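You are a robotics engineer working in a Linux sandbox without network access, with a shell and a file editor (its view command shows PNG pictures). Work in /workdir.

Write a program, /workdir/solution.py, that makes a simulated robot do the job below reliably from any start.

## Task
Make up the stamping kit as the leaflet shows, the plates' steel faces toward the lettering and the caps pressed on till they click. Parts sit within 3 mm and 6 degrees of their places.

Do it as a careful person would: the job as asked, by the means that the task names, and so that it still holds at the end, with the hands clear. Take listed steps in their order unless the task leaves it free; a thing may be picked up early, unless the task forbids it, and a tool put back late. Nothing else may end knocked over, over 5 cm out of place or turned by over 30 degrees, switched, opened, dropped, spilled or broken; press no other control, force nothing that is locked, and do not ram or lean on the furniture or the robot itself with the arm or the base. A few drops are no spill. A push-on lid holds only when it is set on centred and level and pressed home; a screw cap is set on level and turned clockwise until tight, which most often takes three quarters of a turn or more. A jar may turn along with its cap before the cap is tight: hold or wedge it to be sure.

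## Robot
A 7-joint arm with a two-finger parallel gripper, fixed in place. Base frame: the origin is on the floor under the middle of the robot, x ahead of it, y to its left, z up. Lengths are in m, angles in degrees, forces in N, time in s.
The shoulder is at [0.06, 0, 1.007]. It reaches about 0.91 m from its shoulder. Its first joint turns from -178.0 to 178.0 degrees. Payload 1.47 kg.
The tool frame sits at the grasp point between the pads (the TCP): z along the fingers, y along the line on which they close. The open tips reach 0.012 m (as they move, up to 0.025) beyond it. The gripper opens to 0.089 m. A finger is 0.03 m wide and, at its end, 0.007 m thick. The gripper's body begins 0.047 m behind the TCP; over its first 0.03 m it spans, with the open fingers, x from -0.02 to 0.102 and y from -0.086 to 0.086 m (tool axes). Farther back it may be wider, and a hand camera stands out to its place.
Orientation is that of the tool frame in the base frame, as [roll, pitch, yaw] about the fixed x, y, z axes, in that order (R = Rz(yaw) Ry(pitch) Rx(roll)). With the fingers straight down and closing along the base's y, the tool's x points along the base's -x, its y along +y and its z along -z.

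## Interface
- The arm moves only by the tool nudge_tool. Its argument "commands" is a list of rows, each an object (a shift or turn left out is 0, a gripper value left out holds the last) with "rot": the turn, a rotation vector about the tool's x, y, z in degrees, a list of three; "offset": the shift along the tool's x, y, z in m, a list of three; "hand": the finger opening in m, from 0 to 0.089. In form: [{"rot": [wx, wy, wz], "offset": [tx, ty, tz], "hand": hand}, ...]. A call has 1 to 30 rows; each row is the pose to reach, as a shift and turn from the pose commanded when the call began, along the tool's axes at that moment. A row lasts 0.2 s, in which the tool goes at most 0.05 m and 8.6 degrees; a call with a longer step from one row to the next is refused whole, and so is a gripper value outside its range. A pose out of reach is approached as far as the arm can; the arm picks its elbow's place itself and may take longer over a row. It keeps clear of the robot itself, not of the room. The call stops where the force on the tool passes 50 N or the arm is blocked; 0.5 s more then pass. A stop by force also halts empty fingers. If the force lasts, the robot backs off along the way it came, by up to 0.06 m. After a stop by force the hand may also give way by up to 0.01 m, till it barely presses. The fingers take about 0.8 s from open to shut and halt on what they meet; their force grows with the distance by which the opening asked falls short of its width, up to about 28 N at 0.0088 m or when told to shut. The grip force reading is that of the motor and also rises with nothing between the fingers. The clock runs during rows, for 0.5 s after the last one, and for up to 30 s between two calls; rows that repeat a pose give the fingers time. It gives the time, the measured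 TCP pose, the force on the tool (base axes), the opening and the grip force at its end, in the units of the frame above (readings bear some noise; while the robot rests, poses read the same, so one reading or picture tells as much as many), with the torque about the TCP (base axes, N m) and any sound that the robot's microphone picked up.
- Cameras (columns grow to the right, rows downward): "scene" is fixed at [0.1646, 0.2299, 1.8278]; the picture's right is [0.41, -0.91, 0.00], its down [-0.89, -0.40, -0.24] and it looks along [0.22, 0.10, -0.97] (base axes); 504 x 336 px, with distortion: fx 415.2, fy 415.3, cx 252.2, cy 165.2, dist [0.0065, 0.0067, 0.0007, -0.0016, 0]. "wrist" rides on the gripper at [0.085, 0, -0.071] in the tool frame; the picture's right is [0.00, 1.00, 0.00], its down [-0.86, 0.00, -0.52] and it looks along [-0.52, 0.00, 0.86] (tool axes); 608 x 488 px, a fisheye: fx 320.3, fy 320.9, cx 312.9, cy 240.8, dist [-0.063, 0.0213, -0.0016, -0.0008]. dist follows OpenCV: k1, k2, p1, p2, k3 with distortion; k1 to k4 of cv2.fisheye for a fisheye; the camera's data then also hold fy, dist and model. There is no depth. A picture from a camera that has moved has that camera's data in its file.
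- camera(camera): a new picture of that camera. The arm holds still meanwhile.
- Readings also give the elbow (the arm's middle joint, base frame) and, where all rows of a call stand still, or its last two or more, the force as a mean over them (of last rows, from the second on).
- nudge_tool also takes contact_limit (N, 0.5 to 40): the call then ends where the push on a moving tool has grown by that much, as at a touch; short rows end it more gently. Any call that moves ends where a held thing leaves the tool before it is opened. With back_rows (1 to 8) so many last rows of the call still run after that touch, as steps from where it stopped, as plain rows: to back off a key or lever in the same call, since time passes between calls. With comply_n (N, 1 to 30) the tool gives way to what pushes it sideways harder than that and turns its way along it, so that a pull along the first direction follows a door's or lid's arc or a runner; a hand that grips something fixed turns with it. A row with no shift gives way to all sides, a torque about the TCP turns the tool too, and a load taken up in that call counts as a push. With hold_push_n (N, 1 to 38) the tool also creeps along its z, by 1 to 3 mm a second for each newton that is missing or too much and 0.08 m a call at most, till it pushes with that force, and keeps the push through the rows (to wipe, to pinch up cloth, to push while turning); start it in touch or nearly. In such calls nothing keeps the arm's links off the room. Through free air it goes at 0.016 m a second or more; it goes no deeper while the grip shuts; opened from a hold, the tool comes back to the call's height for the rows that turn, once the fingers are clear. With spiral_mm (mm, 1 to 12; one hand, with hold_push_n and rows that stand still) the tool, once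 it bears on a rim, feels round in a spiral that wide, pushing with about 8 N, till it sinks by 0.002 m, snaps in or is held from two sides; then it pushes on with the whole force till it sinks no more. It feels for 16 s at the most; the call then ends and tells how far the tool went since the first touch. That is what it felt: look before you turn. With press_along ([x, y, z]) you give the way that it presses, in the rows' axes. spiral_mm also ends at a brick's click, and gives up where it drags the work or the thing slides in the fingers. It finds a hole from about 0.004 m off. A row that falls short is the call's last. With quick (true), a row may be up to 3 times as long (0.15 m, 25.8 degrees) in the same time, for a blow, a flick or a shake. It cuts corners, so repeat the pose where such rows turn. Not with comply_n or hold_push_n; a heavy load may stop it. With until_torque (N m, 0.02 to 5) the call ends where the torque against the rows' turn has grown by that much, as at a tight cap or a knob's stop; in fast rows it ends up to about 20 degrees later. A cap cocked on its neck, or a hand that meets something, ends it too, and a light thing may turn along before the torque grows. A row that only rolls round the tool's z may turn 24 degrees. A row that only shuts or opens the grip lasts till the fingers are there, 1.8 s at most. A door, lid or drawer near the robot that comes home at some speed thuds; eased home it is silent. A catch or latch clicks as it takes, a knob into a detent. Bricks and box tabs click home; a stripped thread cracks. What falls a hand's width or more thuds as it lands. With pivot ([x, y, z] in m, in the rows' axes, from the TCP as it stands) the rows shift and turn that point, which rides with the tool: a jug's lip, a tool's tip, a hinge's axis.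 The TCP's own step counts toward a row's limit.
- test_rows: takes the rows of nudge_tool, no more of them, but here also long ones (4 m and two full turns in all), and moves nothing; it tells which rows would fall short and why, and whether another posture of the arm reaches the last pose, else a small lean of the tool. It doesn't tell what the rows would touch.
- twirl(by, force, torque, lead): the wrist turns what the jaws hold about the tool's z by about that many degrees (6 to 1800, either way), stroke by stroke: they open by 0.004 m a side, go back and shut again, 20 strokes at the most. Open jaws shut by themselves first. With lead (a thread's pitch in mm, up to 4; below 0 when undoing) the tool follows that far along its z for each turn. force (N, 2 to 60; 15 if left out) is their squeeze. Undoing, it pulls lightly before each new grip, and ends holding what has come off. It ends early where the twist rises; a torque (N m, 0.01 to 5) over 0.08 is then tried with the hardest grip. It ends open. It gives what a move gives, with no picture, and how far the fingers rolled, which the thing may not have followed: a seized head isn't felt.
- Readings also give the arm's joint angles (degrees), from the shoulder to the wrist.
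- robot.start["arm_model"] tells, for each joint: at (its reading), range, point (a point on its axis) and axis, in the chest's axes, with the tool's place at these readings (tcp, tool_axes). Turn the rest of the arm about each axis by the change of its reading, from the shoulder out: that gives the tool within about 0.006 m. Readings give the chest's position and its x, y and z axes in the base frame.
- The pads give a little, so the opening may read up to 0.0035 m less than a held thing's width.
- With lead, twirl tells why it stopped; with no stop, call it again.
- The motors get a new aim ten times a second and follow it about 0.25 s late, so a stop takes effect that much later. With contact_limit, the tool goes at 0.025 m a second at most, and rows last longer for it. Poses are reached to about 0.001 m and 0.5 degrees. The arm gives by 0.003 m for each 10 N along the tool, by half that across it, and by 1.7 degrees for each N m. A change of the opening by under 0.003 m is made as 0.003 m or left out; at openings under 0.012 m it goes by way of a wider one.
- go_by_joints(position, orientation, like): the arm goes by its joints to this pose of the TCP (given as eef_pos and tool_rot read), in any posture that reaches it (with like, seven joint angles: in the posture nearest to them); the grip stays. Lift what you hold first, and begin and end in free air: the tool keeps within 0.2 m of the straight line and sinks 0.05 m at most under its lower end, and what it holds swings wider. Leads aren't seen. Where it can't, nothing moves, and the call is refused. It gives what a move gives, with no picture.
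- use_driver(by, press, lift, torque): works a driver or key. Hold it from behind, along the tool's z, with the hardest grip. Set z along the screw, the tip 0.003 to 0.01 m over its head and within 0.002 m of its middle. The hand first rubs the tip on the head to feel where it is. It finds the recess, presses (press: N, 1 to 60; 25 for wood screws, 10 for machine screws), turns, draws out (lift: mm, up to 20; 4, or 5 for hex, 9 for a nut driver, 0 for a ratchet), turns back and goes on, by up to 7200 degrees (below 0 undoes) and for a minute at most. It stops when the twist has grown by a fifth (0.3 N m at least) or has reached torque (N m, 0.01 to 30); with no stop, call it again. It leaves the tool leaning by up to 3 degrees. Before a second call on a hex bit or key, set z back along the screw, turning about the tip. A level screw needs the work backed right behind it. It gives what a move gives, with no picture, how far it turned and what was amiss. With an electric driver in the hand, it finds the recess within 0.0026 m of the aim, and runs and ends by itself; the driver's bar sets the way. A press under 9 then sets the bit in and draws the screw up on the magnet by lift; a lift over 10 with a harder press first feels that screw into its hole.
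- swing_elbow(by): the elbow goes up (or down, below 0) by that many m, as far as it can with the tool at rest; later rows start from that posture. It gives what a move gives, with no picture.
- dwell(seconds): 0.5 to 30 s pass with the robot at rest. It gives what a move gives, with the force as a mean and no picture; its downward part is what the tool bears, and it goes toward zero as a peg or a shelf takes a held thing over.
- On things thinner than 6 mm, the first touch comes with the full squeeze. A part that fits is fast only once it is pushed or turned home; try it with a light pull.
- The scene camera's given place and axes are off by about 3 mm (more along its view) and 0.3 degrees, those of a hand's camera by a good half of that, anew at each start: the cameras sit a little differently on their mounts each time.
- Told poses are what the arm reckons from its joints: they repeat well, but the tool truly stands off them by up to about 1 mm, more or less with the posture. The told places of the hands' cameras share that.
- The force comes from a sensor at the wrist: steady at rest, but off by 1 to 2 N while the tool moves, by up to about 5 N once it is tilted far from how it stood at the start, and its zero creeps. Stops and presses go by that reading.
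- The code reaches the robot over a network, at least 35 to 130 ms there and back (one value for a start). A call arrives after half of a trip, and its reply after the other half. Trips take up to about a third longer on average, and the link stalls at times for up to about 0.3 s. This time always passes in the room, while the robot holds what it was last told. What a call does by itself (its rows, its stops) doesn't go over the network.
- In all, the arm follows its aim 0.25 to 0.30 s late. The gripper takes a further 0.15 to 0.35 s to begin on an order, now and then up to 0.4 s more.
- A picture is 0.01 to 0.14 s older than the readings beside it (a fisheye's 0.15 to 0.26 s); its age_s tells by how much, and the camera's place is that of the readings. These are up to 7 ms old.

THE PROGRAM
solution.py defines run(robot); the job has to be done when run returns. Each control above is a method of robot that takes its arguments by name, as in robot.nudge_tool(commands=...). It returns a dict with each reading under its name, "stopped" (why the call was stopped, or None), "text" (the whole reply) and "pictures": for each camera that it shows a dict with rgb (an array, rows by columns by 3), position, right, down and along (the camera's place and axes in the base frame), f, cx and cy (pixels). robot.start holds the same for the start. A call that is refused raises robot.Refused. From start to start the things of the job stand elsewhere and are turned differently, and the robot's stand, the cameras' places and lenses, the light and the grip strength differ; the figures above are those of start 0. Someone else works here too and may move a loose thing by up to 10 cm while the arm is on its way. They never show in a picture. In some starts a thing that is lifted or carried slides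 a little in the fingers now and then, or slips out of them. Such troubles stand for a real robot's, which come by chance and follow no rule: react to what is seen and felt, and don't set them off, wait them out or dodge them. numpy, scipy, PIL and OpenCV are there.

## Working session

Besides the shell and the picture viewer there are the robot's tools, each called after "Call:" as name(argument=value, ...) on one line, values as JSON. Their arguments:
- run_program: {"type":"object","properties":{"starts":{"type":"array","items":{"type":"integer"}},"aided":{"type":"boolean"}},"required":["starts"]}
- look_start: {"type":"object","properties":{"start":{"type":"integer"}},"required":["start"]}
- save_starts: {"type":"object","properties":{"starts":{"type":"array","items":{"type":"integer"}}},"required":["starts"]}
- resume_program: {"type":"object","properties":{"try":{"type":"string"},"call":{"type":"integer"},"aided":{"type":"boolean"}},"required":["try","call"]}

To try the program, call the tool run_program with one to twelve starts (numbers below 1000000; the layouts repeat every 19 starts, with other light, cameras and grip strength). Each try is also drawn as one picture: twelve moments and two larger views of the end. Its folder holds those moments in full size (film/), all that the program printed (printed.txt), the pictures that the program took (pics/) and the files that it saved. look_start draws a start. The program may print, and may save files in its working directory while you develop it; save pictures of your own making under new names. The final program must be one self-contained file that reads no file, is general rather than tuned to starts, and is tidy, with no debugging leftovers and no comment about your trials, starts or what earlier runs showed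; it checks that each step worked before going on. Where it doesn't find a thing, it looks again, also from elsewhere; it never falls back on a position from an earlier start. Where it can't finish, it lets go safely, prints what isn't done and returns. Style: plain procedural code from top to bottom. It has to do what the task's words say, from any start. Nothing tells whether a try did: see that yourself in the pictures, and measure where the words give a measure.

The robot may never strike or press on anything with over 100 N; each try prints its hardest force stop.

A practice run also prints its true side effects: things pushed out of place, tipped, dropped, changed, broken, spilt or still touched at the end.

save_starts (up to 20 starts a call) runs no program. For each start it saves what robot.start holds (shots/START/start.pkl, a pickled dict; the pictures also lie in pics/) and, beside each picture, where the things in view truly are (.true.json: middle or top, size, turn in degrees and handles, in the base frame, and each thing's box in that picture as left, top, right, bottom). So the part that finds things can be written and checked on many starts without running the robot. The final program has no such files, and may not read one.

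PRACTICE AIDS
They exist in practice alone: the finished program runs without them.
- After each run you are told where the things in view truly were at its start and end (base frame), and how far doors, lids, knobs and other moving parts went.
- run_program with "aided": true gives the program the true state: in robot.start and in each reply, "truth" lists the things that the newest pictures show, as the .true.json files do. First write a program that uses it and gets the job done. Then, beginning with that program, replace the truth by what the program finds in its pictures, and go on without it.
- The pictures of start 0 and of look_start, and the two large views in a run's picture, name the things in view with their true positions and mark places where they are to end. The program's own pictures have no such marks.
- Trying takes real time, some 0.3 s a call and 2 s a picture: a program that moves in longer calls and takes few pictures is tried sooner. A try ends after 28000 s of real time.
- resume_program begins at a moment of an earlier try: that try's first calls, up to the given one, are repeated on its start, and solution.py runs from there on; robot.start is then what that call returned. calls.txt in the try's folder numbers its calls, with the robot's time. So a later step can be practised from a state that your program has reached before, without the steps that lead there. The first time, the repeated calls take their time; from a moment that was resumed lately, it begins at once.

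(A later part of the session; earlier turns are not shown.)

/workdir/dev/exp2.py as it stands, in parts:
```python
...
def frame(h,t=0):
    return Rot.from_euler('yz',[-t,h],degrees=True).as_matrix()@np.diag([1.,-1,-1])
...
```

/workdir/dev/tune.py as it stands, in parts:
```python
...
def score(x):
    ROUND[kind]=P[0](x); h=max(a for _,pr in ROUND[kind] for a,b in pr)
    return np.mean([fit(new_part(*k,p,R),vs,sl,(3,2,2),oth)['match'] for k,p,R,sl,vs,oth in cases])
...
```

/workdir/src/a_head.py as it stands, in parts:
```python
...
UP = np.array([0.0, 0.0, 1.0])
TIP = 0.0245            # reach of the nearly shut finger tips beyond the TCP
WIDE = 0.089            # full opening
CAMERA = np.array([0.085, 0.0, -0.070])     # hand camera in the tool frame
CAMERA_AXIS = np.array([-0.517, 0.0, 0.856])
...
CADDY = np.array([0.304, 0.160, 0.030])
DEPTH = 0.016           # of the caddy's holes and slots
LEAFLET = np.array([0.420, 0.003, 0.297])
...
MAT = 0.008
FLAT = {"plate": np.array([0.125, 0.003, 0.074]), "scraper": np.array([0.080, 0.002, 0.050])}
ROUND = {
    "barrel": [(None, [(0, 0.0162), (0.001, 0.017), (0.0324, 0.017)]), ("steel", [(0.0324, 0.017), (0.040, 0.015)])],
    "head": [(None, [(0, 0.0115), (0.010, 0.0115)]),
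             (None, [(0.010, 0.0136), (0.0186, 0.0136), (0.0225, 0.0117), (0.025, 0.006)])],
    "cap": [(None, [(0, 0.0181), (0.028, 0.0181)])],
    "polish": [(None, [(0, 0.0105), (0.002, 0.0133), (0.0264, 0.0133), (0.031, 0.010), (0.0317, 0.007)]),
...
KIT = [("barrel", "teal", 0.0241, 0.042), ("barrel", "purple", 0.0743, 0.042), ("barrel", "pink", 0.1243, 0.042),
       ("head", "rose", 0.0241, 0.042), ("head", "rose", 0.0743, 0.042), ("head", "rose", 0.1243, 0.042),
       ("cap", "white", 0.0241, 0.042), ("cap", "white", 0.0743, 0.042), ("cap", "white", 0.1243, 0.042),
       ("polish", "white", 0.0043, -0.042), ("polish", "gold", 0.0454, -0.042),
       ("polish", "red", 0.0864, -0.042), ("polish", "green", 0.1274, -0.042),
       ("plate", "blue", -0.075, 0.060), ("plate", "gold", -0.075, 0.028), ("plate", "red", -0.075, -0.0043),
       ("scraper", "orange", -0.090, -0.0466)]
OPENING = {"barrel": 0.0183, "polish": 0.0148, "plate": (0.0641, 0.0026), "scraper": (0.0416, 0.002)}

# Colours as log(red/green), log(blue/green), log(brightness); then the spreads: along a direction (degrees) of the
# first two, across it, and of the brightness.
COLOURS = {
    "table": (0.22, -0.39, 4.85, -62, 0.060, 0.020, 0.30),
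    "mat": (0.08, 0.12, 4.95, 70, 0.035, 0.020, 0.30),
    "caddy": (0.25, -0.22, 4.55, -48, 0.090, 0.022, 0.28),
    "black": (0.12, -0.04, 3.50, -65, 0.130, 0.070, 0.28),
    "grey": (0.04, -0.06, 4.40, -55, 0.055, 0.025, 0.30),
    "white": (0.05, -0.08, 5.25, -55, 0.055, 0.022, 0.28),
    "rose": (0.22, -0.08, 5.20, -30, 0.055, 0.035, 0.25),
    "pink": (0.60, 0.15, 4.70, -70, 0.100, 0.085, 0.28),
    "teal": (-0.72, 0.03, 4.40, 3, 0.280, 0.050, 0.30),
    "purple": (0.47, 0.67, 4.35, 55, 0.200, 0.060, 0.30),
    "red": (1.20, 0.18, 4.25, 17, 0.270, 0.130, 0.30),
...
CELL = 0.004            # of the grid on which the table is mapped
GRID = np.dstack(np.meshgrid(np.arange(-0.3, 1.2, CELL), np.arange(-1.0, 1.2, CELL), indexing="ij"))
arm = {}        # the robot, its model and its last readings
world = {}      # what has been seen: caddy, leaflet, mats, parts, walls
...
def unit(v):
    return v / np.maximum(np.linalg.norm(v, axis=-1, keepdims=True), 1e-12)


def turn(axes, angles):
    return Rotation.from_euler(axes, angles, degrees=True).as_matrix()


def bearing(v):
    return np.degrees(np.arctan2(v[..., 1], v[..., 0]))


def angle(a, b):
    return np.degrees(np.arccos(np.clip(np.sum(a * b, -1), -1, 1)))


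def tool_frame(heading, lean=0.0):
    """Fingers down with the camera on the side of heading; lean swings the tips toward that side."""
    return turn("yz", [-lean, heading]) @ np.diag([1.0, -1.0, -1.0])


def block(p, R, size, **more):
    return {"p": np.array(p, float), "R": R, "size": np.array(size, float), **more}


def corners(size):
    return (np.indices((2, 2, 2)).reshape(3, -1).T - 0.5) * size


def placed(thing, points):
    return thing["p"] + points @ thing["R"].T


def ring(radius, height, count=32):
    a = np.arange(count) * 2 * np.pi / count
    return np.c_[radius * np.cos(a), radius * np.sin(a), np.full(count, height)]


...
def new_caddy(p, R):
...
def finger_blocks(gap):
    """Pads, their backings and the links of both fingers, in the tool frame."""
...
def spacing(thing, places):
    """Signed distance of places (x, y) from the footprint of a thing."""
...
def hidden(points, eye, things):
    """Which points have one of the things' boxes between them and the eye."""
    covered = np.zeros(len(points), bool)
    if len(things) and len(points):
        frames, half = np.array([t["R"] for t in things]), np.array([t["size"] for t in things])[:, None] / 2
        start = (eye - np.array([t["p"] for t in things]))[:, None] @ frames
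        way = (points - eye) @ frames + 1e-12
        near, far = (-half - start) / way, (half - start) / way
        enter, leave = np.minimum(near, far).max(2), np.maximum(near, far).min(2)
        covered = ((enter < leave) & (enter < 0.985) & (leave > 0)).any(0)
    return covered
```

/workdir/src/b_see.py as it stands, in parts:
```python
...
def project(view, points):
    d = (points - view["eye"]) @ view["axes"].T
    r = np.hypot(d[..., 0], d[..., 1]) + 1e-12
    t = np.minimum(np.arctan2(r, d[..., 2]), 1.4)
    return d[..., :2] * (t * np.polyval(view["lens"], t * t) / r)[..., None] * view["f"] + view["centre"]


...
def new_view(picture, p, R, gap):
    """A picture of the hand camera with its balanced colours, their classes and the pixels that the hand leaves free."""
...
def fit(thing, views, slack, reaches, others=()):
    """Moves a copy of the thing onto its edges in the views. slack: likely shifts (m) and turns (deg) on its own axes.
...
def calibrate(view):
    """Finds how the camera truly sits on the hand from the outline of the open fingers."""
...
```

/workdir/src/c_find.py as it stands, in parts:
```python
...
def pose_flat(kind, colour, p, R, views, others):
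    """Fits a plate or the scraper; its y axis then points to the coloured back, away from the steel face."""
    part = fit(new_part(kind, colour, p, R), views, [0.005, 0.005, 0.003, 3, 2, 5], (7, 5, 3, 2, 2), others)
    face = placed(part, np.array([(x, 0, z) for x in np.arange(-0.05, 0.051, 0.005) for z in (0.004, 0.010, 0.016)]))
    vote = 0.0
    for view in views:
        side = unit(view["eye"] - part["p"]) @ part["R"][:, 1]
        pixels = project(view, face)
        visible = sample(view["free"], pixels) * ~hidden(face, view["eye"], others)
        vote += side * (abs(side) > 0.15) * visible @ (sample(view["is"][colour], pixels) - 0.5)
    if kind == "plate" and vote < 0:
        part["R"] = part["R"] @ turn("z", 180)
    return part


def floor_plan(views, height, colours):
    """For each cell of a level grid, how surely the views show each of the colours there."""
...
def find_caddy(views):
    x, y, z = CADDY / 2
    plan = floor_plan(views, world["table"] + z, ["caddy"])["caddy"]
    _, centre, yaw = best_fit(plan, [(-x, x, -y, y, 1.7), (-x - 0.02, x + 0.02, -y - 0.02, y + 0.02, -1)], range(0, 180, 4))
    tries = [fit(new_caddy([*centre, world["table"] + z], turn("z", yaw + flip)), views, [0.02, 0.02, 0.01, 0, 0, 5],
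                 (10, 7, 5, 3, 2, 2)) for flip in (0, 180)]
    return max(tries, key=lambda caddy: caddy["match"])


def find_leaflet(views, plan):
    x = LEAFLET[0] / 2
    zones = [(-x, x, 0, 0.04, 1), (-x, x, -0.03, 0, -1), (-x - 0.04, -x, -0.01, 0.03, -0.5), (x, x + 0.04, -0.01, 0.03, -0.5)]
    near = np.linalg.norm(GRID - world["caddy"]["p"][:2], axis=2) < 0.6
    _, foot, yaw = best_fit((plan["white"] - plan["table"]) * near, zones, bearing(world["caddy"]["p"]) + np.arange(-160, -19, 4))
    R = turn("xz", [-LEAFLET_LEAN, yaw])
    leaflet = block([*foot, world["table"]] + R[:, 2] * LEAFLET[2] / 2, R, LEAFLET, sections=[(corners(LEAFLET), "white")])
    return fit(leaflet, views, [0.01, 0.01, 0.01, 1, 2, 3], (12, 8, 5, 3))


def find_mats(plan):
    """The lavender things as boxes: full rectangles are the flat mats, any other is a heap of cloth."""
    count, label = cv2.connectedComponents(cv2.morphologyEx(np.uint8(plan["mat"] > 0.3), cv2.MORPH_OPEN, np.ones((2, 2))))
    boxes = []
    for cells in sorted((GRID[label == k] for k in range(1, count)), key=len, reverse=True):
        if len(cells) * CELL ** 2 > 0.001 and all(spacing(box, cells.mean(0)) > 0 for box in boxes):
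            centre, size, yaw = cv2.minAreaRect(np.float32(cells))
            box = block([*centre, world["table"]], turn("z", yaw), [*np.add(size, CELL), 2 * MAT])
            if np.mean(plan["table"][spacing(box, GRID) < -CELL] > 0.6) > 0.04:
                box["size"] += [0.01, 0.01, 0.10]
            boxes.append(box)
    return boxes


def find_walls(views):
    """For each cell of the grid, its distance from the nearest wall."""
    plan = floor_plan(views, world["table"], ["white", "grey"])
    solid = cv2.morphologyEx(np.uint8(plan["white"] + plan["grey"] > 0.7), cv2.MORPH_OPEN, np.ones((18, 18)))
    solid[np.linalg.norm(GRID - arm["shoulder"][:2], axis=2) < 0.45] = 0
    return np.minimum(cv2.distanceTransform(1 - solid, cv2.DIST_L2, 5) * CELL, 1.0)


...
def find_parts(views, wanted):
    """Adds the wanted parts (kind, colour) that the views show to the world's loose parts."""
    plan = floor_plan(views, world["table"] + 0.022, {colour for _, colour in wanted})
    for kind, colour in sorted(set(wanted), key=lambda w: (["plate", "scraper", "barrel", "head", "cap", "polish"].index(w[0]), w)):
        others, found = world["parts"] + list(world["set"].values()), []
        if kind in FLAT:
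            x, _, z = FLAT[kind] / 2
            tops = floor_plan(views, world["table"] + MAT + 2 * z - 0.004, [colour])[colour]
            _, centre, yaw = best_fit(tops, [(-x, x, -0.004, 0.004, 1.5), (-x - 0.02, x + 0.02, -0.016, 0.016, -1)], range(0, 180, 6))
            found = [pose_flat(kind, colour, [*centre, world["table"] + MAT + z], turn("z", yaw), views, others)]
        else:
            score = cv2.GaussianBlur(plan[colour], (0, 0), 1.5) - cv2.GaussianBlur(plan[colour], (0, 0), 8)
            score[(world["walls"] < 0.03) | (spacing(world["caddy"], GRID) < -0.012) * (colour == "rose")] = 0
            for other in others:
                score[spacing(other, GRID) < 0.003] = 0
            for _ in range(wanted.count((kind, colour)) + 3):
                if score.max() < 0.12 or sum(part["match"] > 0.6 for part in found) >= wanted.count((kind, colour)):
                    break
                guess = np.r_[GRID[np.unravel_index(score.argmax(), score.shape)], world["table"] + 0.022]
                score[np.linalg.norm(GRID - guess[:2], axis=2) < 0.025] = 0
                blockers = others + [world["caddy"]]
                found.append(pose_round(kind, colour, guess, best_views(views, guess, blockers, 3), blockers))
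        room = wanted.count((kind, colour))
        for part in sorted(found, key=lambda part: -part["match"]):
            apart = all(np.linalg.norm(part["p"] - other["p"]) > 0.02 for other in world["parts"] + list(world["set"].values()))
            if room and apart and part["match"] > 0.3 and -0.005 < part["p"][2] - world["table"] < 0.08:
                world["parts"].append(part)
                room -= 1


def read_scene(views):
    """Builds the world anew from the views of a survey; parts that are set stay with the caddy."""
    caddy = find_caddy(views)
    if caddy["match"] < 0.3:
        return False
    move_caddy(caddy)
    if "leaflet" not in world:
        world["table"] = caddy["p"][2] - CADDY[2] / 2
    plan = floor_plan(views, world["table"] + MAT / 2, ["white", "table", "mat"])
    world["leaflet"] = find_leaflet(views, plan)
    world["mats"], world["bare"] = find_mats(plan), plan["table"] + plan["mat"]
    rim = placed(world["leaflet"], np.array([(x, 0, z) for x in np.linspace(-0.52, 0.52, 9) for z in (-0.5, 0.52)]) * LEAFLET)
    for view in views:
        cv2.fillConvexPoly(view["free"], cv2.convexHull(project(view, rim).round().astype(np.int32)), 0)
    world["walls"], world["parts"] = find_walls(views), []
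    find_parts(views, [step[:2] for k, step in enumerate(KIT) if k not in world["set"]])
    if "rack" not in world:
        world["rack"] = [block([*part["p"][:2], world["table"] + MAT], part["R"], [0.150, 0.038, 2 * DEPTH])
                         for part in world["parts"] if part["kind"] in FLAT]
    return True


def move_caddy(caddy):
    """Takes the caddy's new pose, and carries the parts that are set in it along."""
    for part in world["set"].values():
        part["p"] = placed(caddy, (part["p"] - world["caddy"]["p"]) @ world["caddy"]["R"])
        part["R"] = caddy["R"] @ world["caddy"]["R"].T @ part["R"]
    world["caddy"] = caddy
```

```bash
cd /workdir; python3 - <<'E'
import re
a=open('src/a_head.py').read()
a=a.replace('''OPENING = {"barrel": 0.0183, "polish": 0.0148, "plate": (0.0641, 0.0026), "scraper": (0.0416, 0.002)}
''','''OPENING = {"barrel": 0.0183, "polish": 0.0148, "plate": (0.0641, 0.0026), "scraper": (0.0416, 0.002)}

# For each kind: how high it sits over the holes' floor, how far it sinks in, and for seating it the height of the
# finger tips over its foot and its width there.
SEATING = {"barrel": (0, DEPTH, 0.020, 0.034), "head": (0.030, 0.010, 0.0115, 0.027), "cap": (0.032, 0.023, 0.008, 0.036),
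           "polish": (0, DEPTH, 0.036, 0.015), "plate": (0, DEPTH, 0.058, 0.003), "scraper": (0, DEPTH, 0.034, 0.002)}
# Heights and widths at which a round part can be held at any angle.
WAISTS = {"barrel": [(0.019, 0.034)], "head": [(0.0143, 0.027)], "cap": [(0.015, 0.036)],
          "polish": [(0.018, 0.027), (0.045, 0.015)]}
# The hand behind the fingers as boxes (centre, size) in the tool frame: palm, body, plug, camera, strut and wrist.
HAND = [((0, 0, -0.065), (0.048, 0.104, 0.036)), ((0, 0, -0.130), (0.080, 0.104, 0.100)),
        ((-0.046, 0, -0.101), (0.032, 0.050, 0.046)), ((0.091, 0, -0.083), (0.042, 0.034, 0.040)),
        ((0.060, 0, -0.112), (0.060, 0.030, 0.040)), ((0, 0, -0.260), (0.130, 0.130, 0.160))]
JOINTS = np.array([[-170, -110, -170, 12, -110, 12, -152], [170, 110, 170, 170, 110, 165, 152]])    # working range
''')
a=a.replace('''    return turn("yz", [-lean, heading]) @ np.diag([1.0, -1.0, -1.0])
''','''    return turn("yz", np.stack(np.broadcast_arrays(-lean, heading), -1)) @ np.diag([1.0, -1.0, -1.0])


def turn_between(a, b):
    """The turn from frame a to frame b as a rotation vector on a's axes, in degrees."""
    return Rotation.from_matrix(np.swapaxes(a, -1, -2) @ b).as_rotvec(degrees=True)


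def combinations(*choices):
    return np.array(np.meshgrid(*choices, indexing="ij"), float).reshape(len(choices), -1)
''')
a=a.replace('''def ring(radius''','''def foot(part):
    """The height of a part's lowest point."""
    return min(placed(part, points)[:, 2].min() for points, _ in part["sections"])


def tilt(part):
    return angle(part["R"][:, 2], UP)


def ring(radius''')
open('src/a_head.py','w').write(a)
E
cat > src/d_plan.py <<'E'


# ---------------------------------------------------------------- planning

def read_arm_model(start):
    model, axes, origin = start["arm_model"], np.array(start["chest axes"]), np.array(start["chest position"])
    arm.update(rest=np.array(model["at"]), pivots=model["point"] @ axes + origin, axes=unit(model["axis"] @ axes),
               rest_p=model["tcp"] @ axes + origin, rest_R=(model["tool_axes"] @ axes).T)
    arm["shoulder"] = arm["pivots"][1]


def forward(joints):
    """Tool positions and frames for rows of joint angles, with each joint's pivot and axis."""
    R, shift, pivots, axes = np.tile(np.eye(3), (len(joints), 1, 1)), 0.0, [], []
    for pivot, axis, change in zip(arm["pivots"], arm["axes"], np.radians(joints - arm["rest"]).T):
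        pivots.append(R @ pivot + shift)
        axes.append(R @ axis)
        R = R @ Rotation.from_rotvec(change[:, None] * axis).as_matrix()
        shift = pivots[-1] - R @ pivot
    return R @ arm["rest_p"] + shift, R @ arm["rest_R"], np.stack(pivots, 1), np.stack(axes, 1)


def postures(points, frames):
    """Joint angles with the elbow up for tool poses, and their strain: infinite where a pose is out of reach."""
    swing = bearing(points - 0.27 * frames[:, :, 2] - arm["shoulder"])
    heading = bearing(frames[:, :, 0] - frames[:, 2:, 0] * frames[:, :, 2] / (frames[:, 2:, 2] - 1))
    joints = np.tile([0.0, 0, 0, 100, 0, 80, 0], (len(points), 1))
    joints[:, 0], joints[:, 6] = swing, (swing - heading + 180) % 360 - 180
    for _ in range(14):
        p, R, pivots, axes = forward(joints)
        miss = np.c_[points - p, 0.3 * Rotation.from_matrix(frames @ R.transpose(0, 2, 1)).as_rotvec()]
        slopes = np.concatenate([np.cross(axes, p[:, None] - pivots), 0.3 * axes], 2)
        slopes[:, 2] = 0
        step = np.degrees(np.linalg.solve(slopes @ slopes.transpose(0, 2, 1) + 1e-4 * np.eye(7), slopes @ miss[..., None]))[..., 0]
        joints += step / np.maximum(1, abs(step).max(1, keepdims=True) / 20)
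    joints[:, 6] = (joints[:, 6] + 180) % 360 - 180
    room = np.minimum(joints - JOINTS[0], JOINTS[1] - joints)
    reached = (room.min(1) > 0) & (np.linalg.norm(miss, axis=1) < 0.001)
    return joints, np.where(reached, 3 * np.exp(-abs(room) / 10).sum(1) + abs(joints[:, 6]) / 300, np.inf)


def skin(thing, pitch):
    """Points on the faces of a thing's box."""
    points = combinations(*[np.linspace(-0.5, 0.5, int(np.ceil(length / pitch)) + 1) for length in thing["size"]]).T
    return placed(thing, points[abs(points).max(1) > 0.499] * thing["size"])


def hand_points(gap):
    pieces = finger_blocks(gap) + [block(p, np.eye(3), size) for p, size in HAND]
    return np.vstack([skin(piece, 0.008 + 0.11 * max(0, -piece["p"][2])) for piece in pieces])


def distance(thing, points):
    """Signed distance of points from a thing."""
    local = (points - thing["p"]) @ thing["R"]
    if thing.get("kind") in ROUND:
        radial = np.hypot(local[:, 0], local[:, 1])
        excess = [np.c_[radial - ends[:, 0].max(), abs(local[:, 2] - (ends[0, 2] + ends[-1, 2]) / 2) - np.ptp(ends[:, 2]) / 2]
                  for ends, _ in thing["sections"]]
    else:
        excess = [abs(local) - thing["size"] / 2]
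    return np.min([np.linalg.norm(np.maximum(e, 0), axis=1) + np.minimum(e.max(1), 0) for e in excess], 0)


def solids(but=None):
    """Everything that stands on the table, except the flat mats."""
    things = world["parts"] + list(world["set"].values()) + world["rack"] + world["heaps"] + [world["caddy"], world["leaflet"]]
    return [thing for thing in things if thing is not but]


def ground(places):
    """The height of the table or the mat at places (x, y)."""
    return world["table"] + MAT * np.any([spacing(mat, places) < 0.002 for mat in world["mats"]], 0)


def cell_of(places):
    index = np.round((places[..., :2] - GRID[0, 0]) / CELL).astype(int)
    return tuple(np.moveaxis(np.clip(index, 0, np.array(GRID.shape[:2]) - 1), -1, 0))


def clearances(points, frames, shape, things):
    """For each tool pose, how far the shape's points stay from the table, the walls, the mats and each of the things."""
    cloud = points[:, None] + shape @ frames.transpose(0, 2, 1)
    gaps = [cloud[..., 2].min(1) - world["table"], world["walls"][cell_of(cloud)].min(1) - 0.02]
    for thing in world["mats"] + things:
        reach = abs(thing["R"]) @ thing["size"] / 2 + 0.03
        near = abs(cloud[..., 2] - thing["p"][2]) < reach[2]
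        near[near] = (abs(cloud[near][:, :2] - thing["p"][:2]) < reach[:2]).all(1)
        gap = np.full(near.shape, 0.05)
        gap[near] = distance(thing, cloud[near]) - 0.008 * (thing is world["leaflet"])
        gaps.append(gap.min(1))
    return np.array(gaps).T


def judge(points, frames, gap, things, least=0.001, backs=(0, 0.02, 0.045)):
    """The cost of bringing the hand to each pose along its fingers: infinite where it would touch or not reach."""
    shape, cost = hand_points(gap), np.full(len(points), np.inf)
    able = np.flatnonzero(points[:, 2] + (frames[:, 2] @ shape.T).min(1) > world["table"] + least)
    if len(able):
        cost[able] = postures(points[able], frames[able])[1]
    able = np.flatnonzero(cost < np.inf)
    for chunk in (able[k:k + 200] for k in range(0, len(able), 200)):
        gaps = np.min([clearances(points[chunk] - back * frames[chunk, :, 2], frames[chunk], shape, things) for back in backs], 0)
        risk = 12 * np.exp(-np.maximum(gaps - least, 0) / 0.004)
        risk[:, 0] *= 0.4
        risk[:, 2:2 + len(world["mats"])] *= 0.4
        cost[chunk] += np.where(gaps.min(1) > least, risk.sum(1), np.inf)
    return cost


def plan_seating(part, seat):
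    """A grasp that takes an upright part straight to its seat: (position, frame, opening, width) and the seat's frame."""
    _, _, tip, width = SEATING[part["kind"]]
    spins = (0, 180) if part["kind"] in FLAT else range(0, 360, 10)
    lean, higher, spin = combinations((0, 8, -8, 16, -16, 24, -24), (0, 0.002, 0.004), spins)
    frames = tool_frame(spin, lean)
    points = (tip + higher - part["size"][2] / 2)[:, None] * UP - TIP * frames[:, :, 2]
    give = judge(placed(seat, points), seat["R"] @ frames, width + 0.009, solids(part)) + abs(lean) / 2 + higher / 0.0005
    ends = np.arange(len(give))
    if part["kind"] in ROUND:
        first = ends - ends % len(spins)
        ends = first + give.reshape(-1, len(spins)).argmin(1)[first // len(spins)]
    best = (np.inf, None, None)
    for spare, worry in ((0.015, 0), (0.009, 2)):
        cost = judge(placed(part, points), part["R"] @ frames, width + spare, solids(part)) + give[ends] + worry
        k = cost.argmin()
        if cost[k] < best[0]:
            grasp = (placed(part, points[k]), part["R"] @ frames[k], width + spare, width)
            best = (cost[k], grasp, seat["R"] @ frames[ends[k]])
    return best


def free_spots(but):
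    """Places on the mats and the bare table among the things with their cost, the roomiest first."""
    places = GRID[::4, ::4].reshape(-1, 2)
    known = np.vstack([placed(thing, corners(thing["size"])) for thing in solids() + world["mats"]])
    hull = cv2.convexHull(np.float32(known[:, :2]))
    places = places[[cv2.pointPolygonTest(hull, place, True) > 0.02 for place in places.tolist()]]
    room = np.min([spacing(thing, places) for thing in solids(but)], 0)
    edge = np.min([abs(spacing(mat, places)) for mat in world["mats"]] + [np.ones(len(places))], 0)
    bare = cv2.blur(world["bare"], (9, 9))[cell_of(places)]
    behind = (places - world["leaflet"]["p"][:2]) @ unit(world["leaflet"]["R"][:2, 1]) > -0.08
    cost = 30 * np.exp(-room / 0.02) + 20 * np.exp(-edge / 0.012) + 4 * (1 - bare)
    cost += ((np.linalg.norm(places - arm["shoulder"][:2], axis=1) - 0.5) / 0.12) ** 2 + 3 * np.linalg.norm(places - but["p"][:2], axis=1)
    order = [k for k in np.argsort(cost) if room[k] > 0.03 and edge[k] > 0.02 and not behind[k]][:40]
    return places[order], cost[order]


def plan_putting(part, axis_tilt, lean, offset, width):
    """Where to put a round part down, its axis tilted by that much, when the TCP is at offset in its frame."""
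    spots, worry = free_spots(part)
    if not len(spots):
        return np.inf, None
    index, spin = combinations(range(len(spots)), range(0, 360, 15))
    index, poses = index.astype(int), turn("yz", np.c_[np.full(len(spin), -axis_tilt), spin])
    frames = poses @ tool_frame(0, lean)
    lowest = (offset + hand_points(width + 0.012) @ tool_frame(0, lean).T) @ poses[0, 2]
    height = max(-foot(dict(part, p=np.zeros(3), R=poses[0])), 0.002 - lowest.min())
    points = np.c_[spots[index], ground(spots[index]) + height] + poses @ offset
    cost = judge(points, frames, width + 0.012, solids(part)) + worry[index]
    k = cost.argmin()
    return cost[k], (points[k], frames[k])


def plan_staging(part):
    """A grasp and a pose in which to put a round part down: upright if the hand can turn that far, else lying."""
    options = []
    for height, width in WAISTS[part["kind"]]:
        lean, side, depth = combinations(np.arange(-180, 180, 7.5), (-0.008, -0.004, 0, 0.004, 0.008), (0.004, 0.008))
        frames = tool_frame(0, lean)
        offsets = (height - part["size"][2] / 2) * UP - side[:, None] * frames[:, :, 0] - (TIP - depth)[:, None] * frames[:, :, 2]
        cloud = offsets[:, None] + hand_points(width + 0.012) @ frames.transpose(0, 2, 1)
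        tilts, ends = (0, 6, -6, 12, -12, 90, -90), []
        for axis_tilt, worry in zip(tilts, (0, 2, 2, 6, 6, 40, 40)):
            pose = turn("y", -axis_tilt)
            fall = np.maximum(foot(dict(part, p=np.zeros(3), R=pose)) + 0.002 - (cloud @ pose[2]).min(1), 0)
            slant = abs((lean + axis_tilt + 180) % 360 - 180)
            ends.append(np.where((fall < 0.007) & (slant < 62), worry + fall / 0.001 + (slant / 30) ** 2, np.inf))
        worry = np.min(ends, 0) + (abs(side) / 0.006) ** 2 + (0.008 - depth) / 0.002 + 3 * (width < 0.02)
        grip, spin = combinations(np.flatnonzero(worry < np.inf), range(0, 360, 15))
        grip, poses = grip.astype(int), part["R"] @ turn("z", spin[:, None])
        points, R = part["p"] + (poses @ offsets[grip, :, None])[..., 0], poses @ frames[grip]
        steep = np.flatnonzero((R[:, 2, 2] < -0.47) & (abs(R[:, 2, 1]) < 0.55))
        for spare, more in ((0.015, 0), (0.009, 2)):
            cost = judge(points[steep], R[steep], width + spare, solids(part)) + worry[grip[steep]] + more
            cost += 3 * (1 + R[steep, 2, 2]) + 8 * R[steep, 2, 1] ** 2
            for rank in np.argsort(cost)[:4]:
                k, g = steep[rank], grip[steep[rank]]
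                options.append((cost[rank], (points[k], R[k], width + spare, width), (tilts[np.argmin(ends, 0)[g]], lean[g], offsets[g])))
    for cost, grasp, hold in sorted((option for option in options if option[0] < np.inf), key=lambda option: option[0]):
        worry, end = plan_putting(part, *hold, grasp[3])
        if worry < np.inf:
            return cost + worry, grasp, end
    return np.inf, None, None


def plan_route(p, R, gap):
    """Way points from here to a pose: up, across by turning the joints evenly, and down. The first clear one, or the best."""
    shape = hand_points(gap)
    if arm["held"]:
        shape = np.vstack([shape, skin(arm["held"], 0.01)])
    ends, frames = np.array([arm["p"], p]), np.array([arm["R"], R])
    inward, things, best = unit((arm["shoulder"] - ends) * [1, 1, 0]), solids(), (-np.inf, None)
    enough = min(0.018, clearances(ends, frames, shape, things).min() - 0.001)
    for height, pull in sorted(combinations(np.arange(0.075, 0.4, 0.03), (0, 0.04, 0.1, 0.18)).T.tolist(), key=sum):
        vias = ends.copy()
        vias[:, 2] = np.maximum(ends[:, 2], world["table"] + height - (frames[:, 2] @ shape.T).min(1))
        vias += inward * np.minimum(pull, np.linalg.norm((vias - arm["shoulder"])[:, :2], axis=1) - 0.38).clip(0)[:, None]
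        joints, strain = postures(vias, frames)
        count = 2 + int(max(abs(joints[1] - joints[0]).max() / 5, np.linalg.norm(vias[1] - vias[0]) / 0.025))
        points, turns = forward(np.linspace(*joints, count))[:2]
        points[:, 2] = np.linspace(*vias[:, 2], count)
        points[[0, -1]], turns[[0, -1]] = vias, frames
        legs = np.linspace(ends, vias, 7)[1:]
        room = min(clearances(points, turns, shape, things).min() - 0.018,
                   clearances(legs.reshape(-1, 3), np.tile(frames, (6, 1, 1)), shape, things).min() - enough)
        room = min(room, 0) - 0.01 * (strain.sum() == np.inf)
        if room > best[0]:
            best = (room, (points, turns, joints[1]))
        if room == 0:
            break
    return best[1]
E
cat > src/e_move.py <<'E'


# ---------------------------------------------------------------- moving and looking

def note(reply):
    """Keeps the readings of a reply, and notices a click or the loss of the held part."""
    arm.update(p=np.array(reply["eef_pos"], float), R=turn("xyz", reply["tool_rot"]), gap=reply["finger_gap"],
               stopped=reply["stopped"])
    arm["clicked"] |= any(word in str(reply.get("heard")) for word in ("snap", "click"))
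    if arm["held"] and arm["gap"] < 0.4 * arm["width"]:
        world["parts"].append(arm["taken"])
        arm["held"] = None


def nudge(rows, **options):
    note(arm["robot"].nudge_tool(commands=rows, **options))


def grip(gap):
    nudge([{"hand": float(min(gap, WIDE))}])


def follow(points, frames, step=0.04, **options):
    """Leads the tool through the poses in rows that are short enough; False if it was stopped."""
    left = list(zip(points, frames))
    for _ in range(12):
        rows, p, R = [], arm["p"], arm["R"]
        while left and len(rows) < 30 and np.linalg.norm(turn_between(arm["R"], R)) < 150:
            spin = turn_between(R, left[0][1])
            share = 1 / max(1, np.ceil(max(np.linalg.norm(left[0][0] - p) / step, np.linalg.norm(spin) / 7.5)))
            p, R = p + share * (left[0][0] - p), R @ Rotation.from_rotvec(share * spin, degrees=True).as_matrix()
            rows.append({"offset": ((p - arm["p"]) @ arm["R"]).tolist(), "rot": turn_between(arm["R"], R).tolist()})
            left = left[1:] if share == 1 else left
        nudge(rows, **options)
        if arm["stopped"] or not left:
            break
    return not arm["stopped"]


def move(p, R=None, **options):
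    return follow([p], [arm["R"] if R is None else R], **options)


def is_at(p, R, shift, degrees):
    return np.linalg.norm(arm["p"] - p) < shift and np.linalg.norm(turn_between(arm["R"], R)) < degrees


def settle(p, R):
    """Takes out the small error with which a move ends."""
    for _ in range(3):
        if is_at(p, R, 0.0003, 0.3) or not move(p, R):
            break


def swing_to(p, R):
    """Goes by the joints to a pose in free air, into the posture with the elbow up."""
    try:
        note(arm["robot"].go_by_joints(position=list(p), like=postures(p[None], R[None])[0][0].tolist(),
                                       orientation=Rotation.from_matrix(R).as_euler("xyz", degrees=True).tolist()))
    except arm["robot"].Refused:
        return False
    return True


def travel(p, R, gap=None):
    """Goes to a pose over the things, changing the opening on the way; False if it didn't get there as it set out."""
    held = arm["held"]
    points, frames, _ = plan_route(p, R, arm["gap"] if gap is None else gap)
    if gap is not None and abs(gap - arm["gap"]) > 0.002:
        if not is_at(points[0], frames[0], 0.003, 3) and not move(points[0]):
            return False
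        grip(gap)
    if not follow([*points, p], [*frames, R]):
        return False
    if not is_at(p, R, 0.008, 4):
        high = max(p[2], world["table"] + 0.3) * UP
        if not (move(arm["p"] * [1, 1, 0] + high) and swing_to(p * [1, 1, 0] + high, R) and move(p, R)):
            return False
    return is_at(p, R, 0.008, 4) and arm["held"] is held


def carried():
    """The held part where it is now."""
    return dict(arm["held"], p=arm["p"] + arm["R"] @ arm["held"]["p"], R=arm["R"] @ arm["held"]["R"])


def look():
    """A view from where the hand is, once it is still; the held part is blanked out, except in "unblanked"."""
    nudge([{}, {}])
    view = new_view(arm["robot"].camera(camera="wrist")["pictures"]["wrist"], arm["p"], arm["R"], arm["gap"])
    view["unblanked"] = view["free"].copy()
    if arm["held"]:
        for points, _ in arm["held"]["sections"]:
            pixels = project(view, placed(carried(), points * 1.08))
            cv2.fillConvexPoly(view["free"], cv2.convexHull(pixels.round().astype(np.int32)), 0)
    return view


def look_closely(thing, count, reach=0.2, views=()):
    """Adds that many views of a thing, each from a side that differs from the earlier ones."""
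    heading, height, roll, far = combinations(range(0, 360, 15), (48, 58, 70), (0, 25, -25, 50, -50), (1, 1.3))
    frames = tool_frame(heading, height - 59) @ Rotation.from_rotvec(np.radians(roll)[:, None] * CAMERA_AXIS).as_matrix()
    backs = -frames @ CAMERA_AXIS
    eyes = thing["p"] + (reach * far)[:, None] * backs
    points, gap = eyes - frames @ CAMERA, arm["gap"] if arm["held"] else WIDE
    cost = judge(points, frames, gap, solids(), 0.02, (0,)) + abs(roll) / 25 + (height - 48) / 12 + 6 * (far - 1)
    spots = placed(thing, corners(thing["size"]) * [0.5, 0.5, 0.6] + [0, 0, 0.15 * thing["size"][2]])
    for k in np.flatnonzero(cost < np.inf):
        cost[k] += 6 * hidden(spots, eyes[k], solids(thing)).mean()
    if thing.get("kind") in FLAT:
        cost += 10 * np.clip(0.45 - abs(backs @ thing["R"][:, 1]), 0, 1)
    views, wanted = list(views), len(views) + count
    for _ in range(count + 2):
        alike = sum(np.clip(70 - angle(backs, unit(view["eye"] - thing["p"])), 0, 70) ** 2 / 300 for view in views)
        k = np.argmin(cost + alike + np.linalg.norm(turn_between(arm["R"], frames), axis=1) / 300)
        if len(views) < wanted and cost[k] < np.inf:
            cost[k] = np.inf
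            if travel(points[k], frames[k], None if arm["held"] else WIDE):
                views.append(look())
    return views


def overlook(azimuth, radius, lean):
    """The pose high over the table from which the camera surveys it."""
    return arm["shoulder"] + turn("z", azimuth) @ [radius, 0, 0.07], tool_frame(azimuth, lean)


def first_look():
    """Calibrates the camera and finds roughly where the caddy and the leaflet stand."""
    grip(WIDE)
    move(np.r_[arm["p"][:2], max(arm["p"][2], arm["shoulder"][2] + 0.11)])
    views = []
    for azimuth, radius, lean in ((15, 0.42, 40), (-10, 0.36, 30), (40, 0.32, 25), (-40, 0.32, 25), (70, 0.3, 25)):
        pose = overlook(azimuth, radius, lean)
        if swing_to(*pose) or move(*pose):
            view = look()
            if "mount" not in world:
                world["mount"] = calibrate(view)[0]
                view["eye"] = view["eye"] + view["R"] @ world["mount"]
            views.append(view)
            if len(views) > 1 and read_fixtures(views):
                return True
    return False


def survey():
    """Looks the table over from many places, each time from slightly other ones, and builds the world anew."""
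    world["surveys"] += 1
    middle = bearing(world["caddy"]["p"] - arm["shoulder"]) + (0, 6, -6)[(world["surveys"] - 1) % 3]
    places = [(middle + a, 0.42, 40) for a in (-36, -12, 12, 36)] + [(middle + a, 0.30, 22) for a in (42, 14, -14, -42)]
    views = [look() for place in places if travel(*overlook(*place), None if arm["held"] else WIDE)]
    if len(views) < 3 or not read_fixtures(views):
        return False
    near = look_closely(world["caddy"], 3, 0.28)
    move_caddy(fit(world["caddy"], near + views[:1], [0.003, 0.003, 0.003, 0, 0, 1], (5, 3, 2, 2), world["set"].values()))
    world["table"] = world["caddy"]["p"][2] - CADDY[2] / 2
    read_parts(views + near)
    return True
E
python3 - <<'E'
c=open('/workdir/src/c_find.py').read()
i=c.index('def read_scene(views):'); j=c.index('def move_caddy')
c=c[:i]+'''def read_fixtures(views):
    """Finds the caddy, the leaflet and the walls."""
    caddy = find_caddy(views)
    if caddy["match"] < 0.3:
        return False
    move_caddy(caddy)
    world["leaflet"] = find_leaflet(views)
    blank_leaflet(views)
    world["walls"] = find_walls(views)
    return True


def read_parts(views):
    """Finds the mats, the cloth, the rack and the parts that are neither set nor held."""
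    blank_leaflet(views)
    plan = floor_plan(views, world["table"] + MAT / 2, ["table", "mat"])
    boxes = find_mats(plan)
    world["mats"], world["heaps"] = ([box for box in boxes if (box["size"][2] > 0.05) == tall] for tall in (False, True))
    world["bare"], world["parts"] = plan["table"] + plan["mat"], []
    wanted = [step[:2] for k, step in enumerate(KIT) if k not in world["set"]]
    if arm["held"]:
        wanted.remove((arm["held"]["kind"], arm["held"]["colour"]))
    find_parts(views, wanted)
    slots = [block([*part["p"][:2], world["table"] + MAT], part["R"], [0.150, 0.038, 2 * DEPTH])
             for part in world["parts"] if part["kind"] in FLAT]
    world["rack"] = slots + [old for old in world["rack"] if all(spacing(slot, old["p"][:2]) > 0 for slot in slots)]


'''+c[j:]
c=c.replace('''def find_leaflet(views, plan):
    x = LEAFLET[0] / 2
''','''def find_leaflet(views):
    x, plan = LEAFLET[0] / 2, floor_plan(views, world["table"], ["white", "table"])
''')
c=c.replace('''def find_mats(plan):''','''def blank_leaflet(views):
    """Takes the leaflet with its printed parts out of the views."""
    rim = placed(world["leaflet"], np.array([(x, 0, z) for x in np.linspace(-0.52, 0.52, 9) for z in (-0.5, 0.52)]) * LEAFLET)
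    for view in views:
        cv2.fillConvexPoly(view["free"], cv2.convexHull(project(view, rim).round().astype(np.int32)), 0)


def find_mats(plan):''')
c=c.replace('''    if kind == "plate" and vote < 0:
''','''    if (vote if kind == "plate" else part["R"][:, 1] @ world["leaflet"]["R"][:, 1]) < 0:
''')
c=c.replace('''            for other in others:
                score[''','''            score[spacing(world["leaflet"], GRID) < 0.01] = 0
            for other in others:
                score[''')
c=c.replace('''    tries = [fit(new_caddy([*centre, world["table"] + z], turn("z", yaw + flip)), views, [0.02, 0.02, 0.01, 0, 0, 5],
                 (10, 7, 5, 3, 2, 2)) for flip in (0, 180)]''','''    tries = [fit(new_caddy([*centre, world["table"] + z], turn("z", yaw + flip)), views, [0.02, 0.02, 0.01, 0, 0, 5],
                 (10, 7, 5, 3, 2, 2)) for flip in (0, 180)]''')
open('/workdir/src/c_find.py','w').write(c)
b=open('/workdir/src/b_see.py').read()
open('/workdir/src/b_see.py','w').write(b)
E
sed -i 's/    covered = np.zeros(len(points), bool)/    covered, things = np.zeros(len(points), bool), list(things)/' src/a_head.py; grep -n "covered" src/a_head.py
```

```text
183:    covered, things = np.zeros(len(points), bool), list(things)
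190:        covered = ((enter < leave) & (enter < 0.985) & (leave > 0)).any(0)
191:    return covered
```

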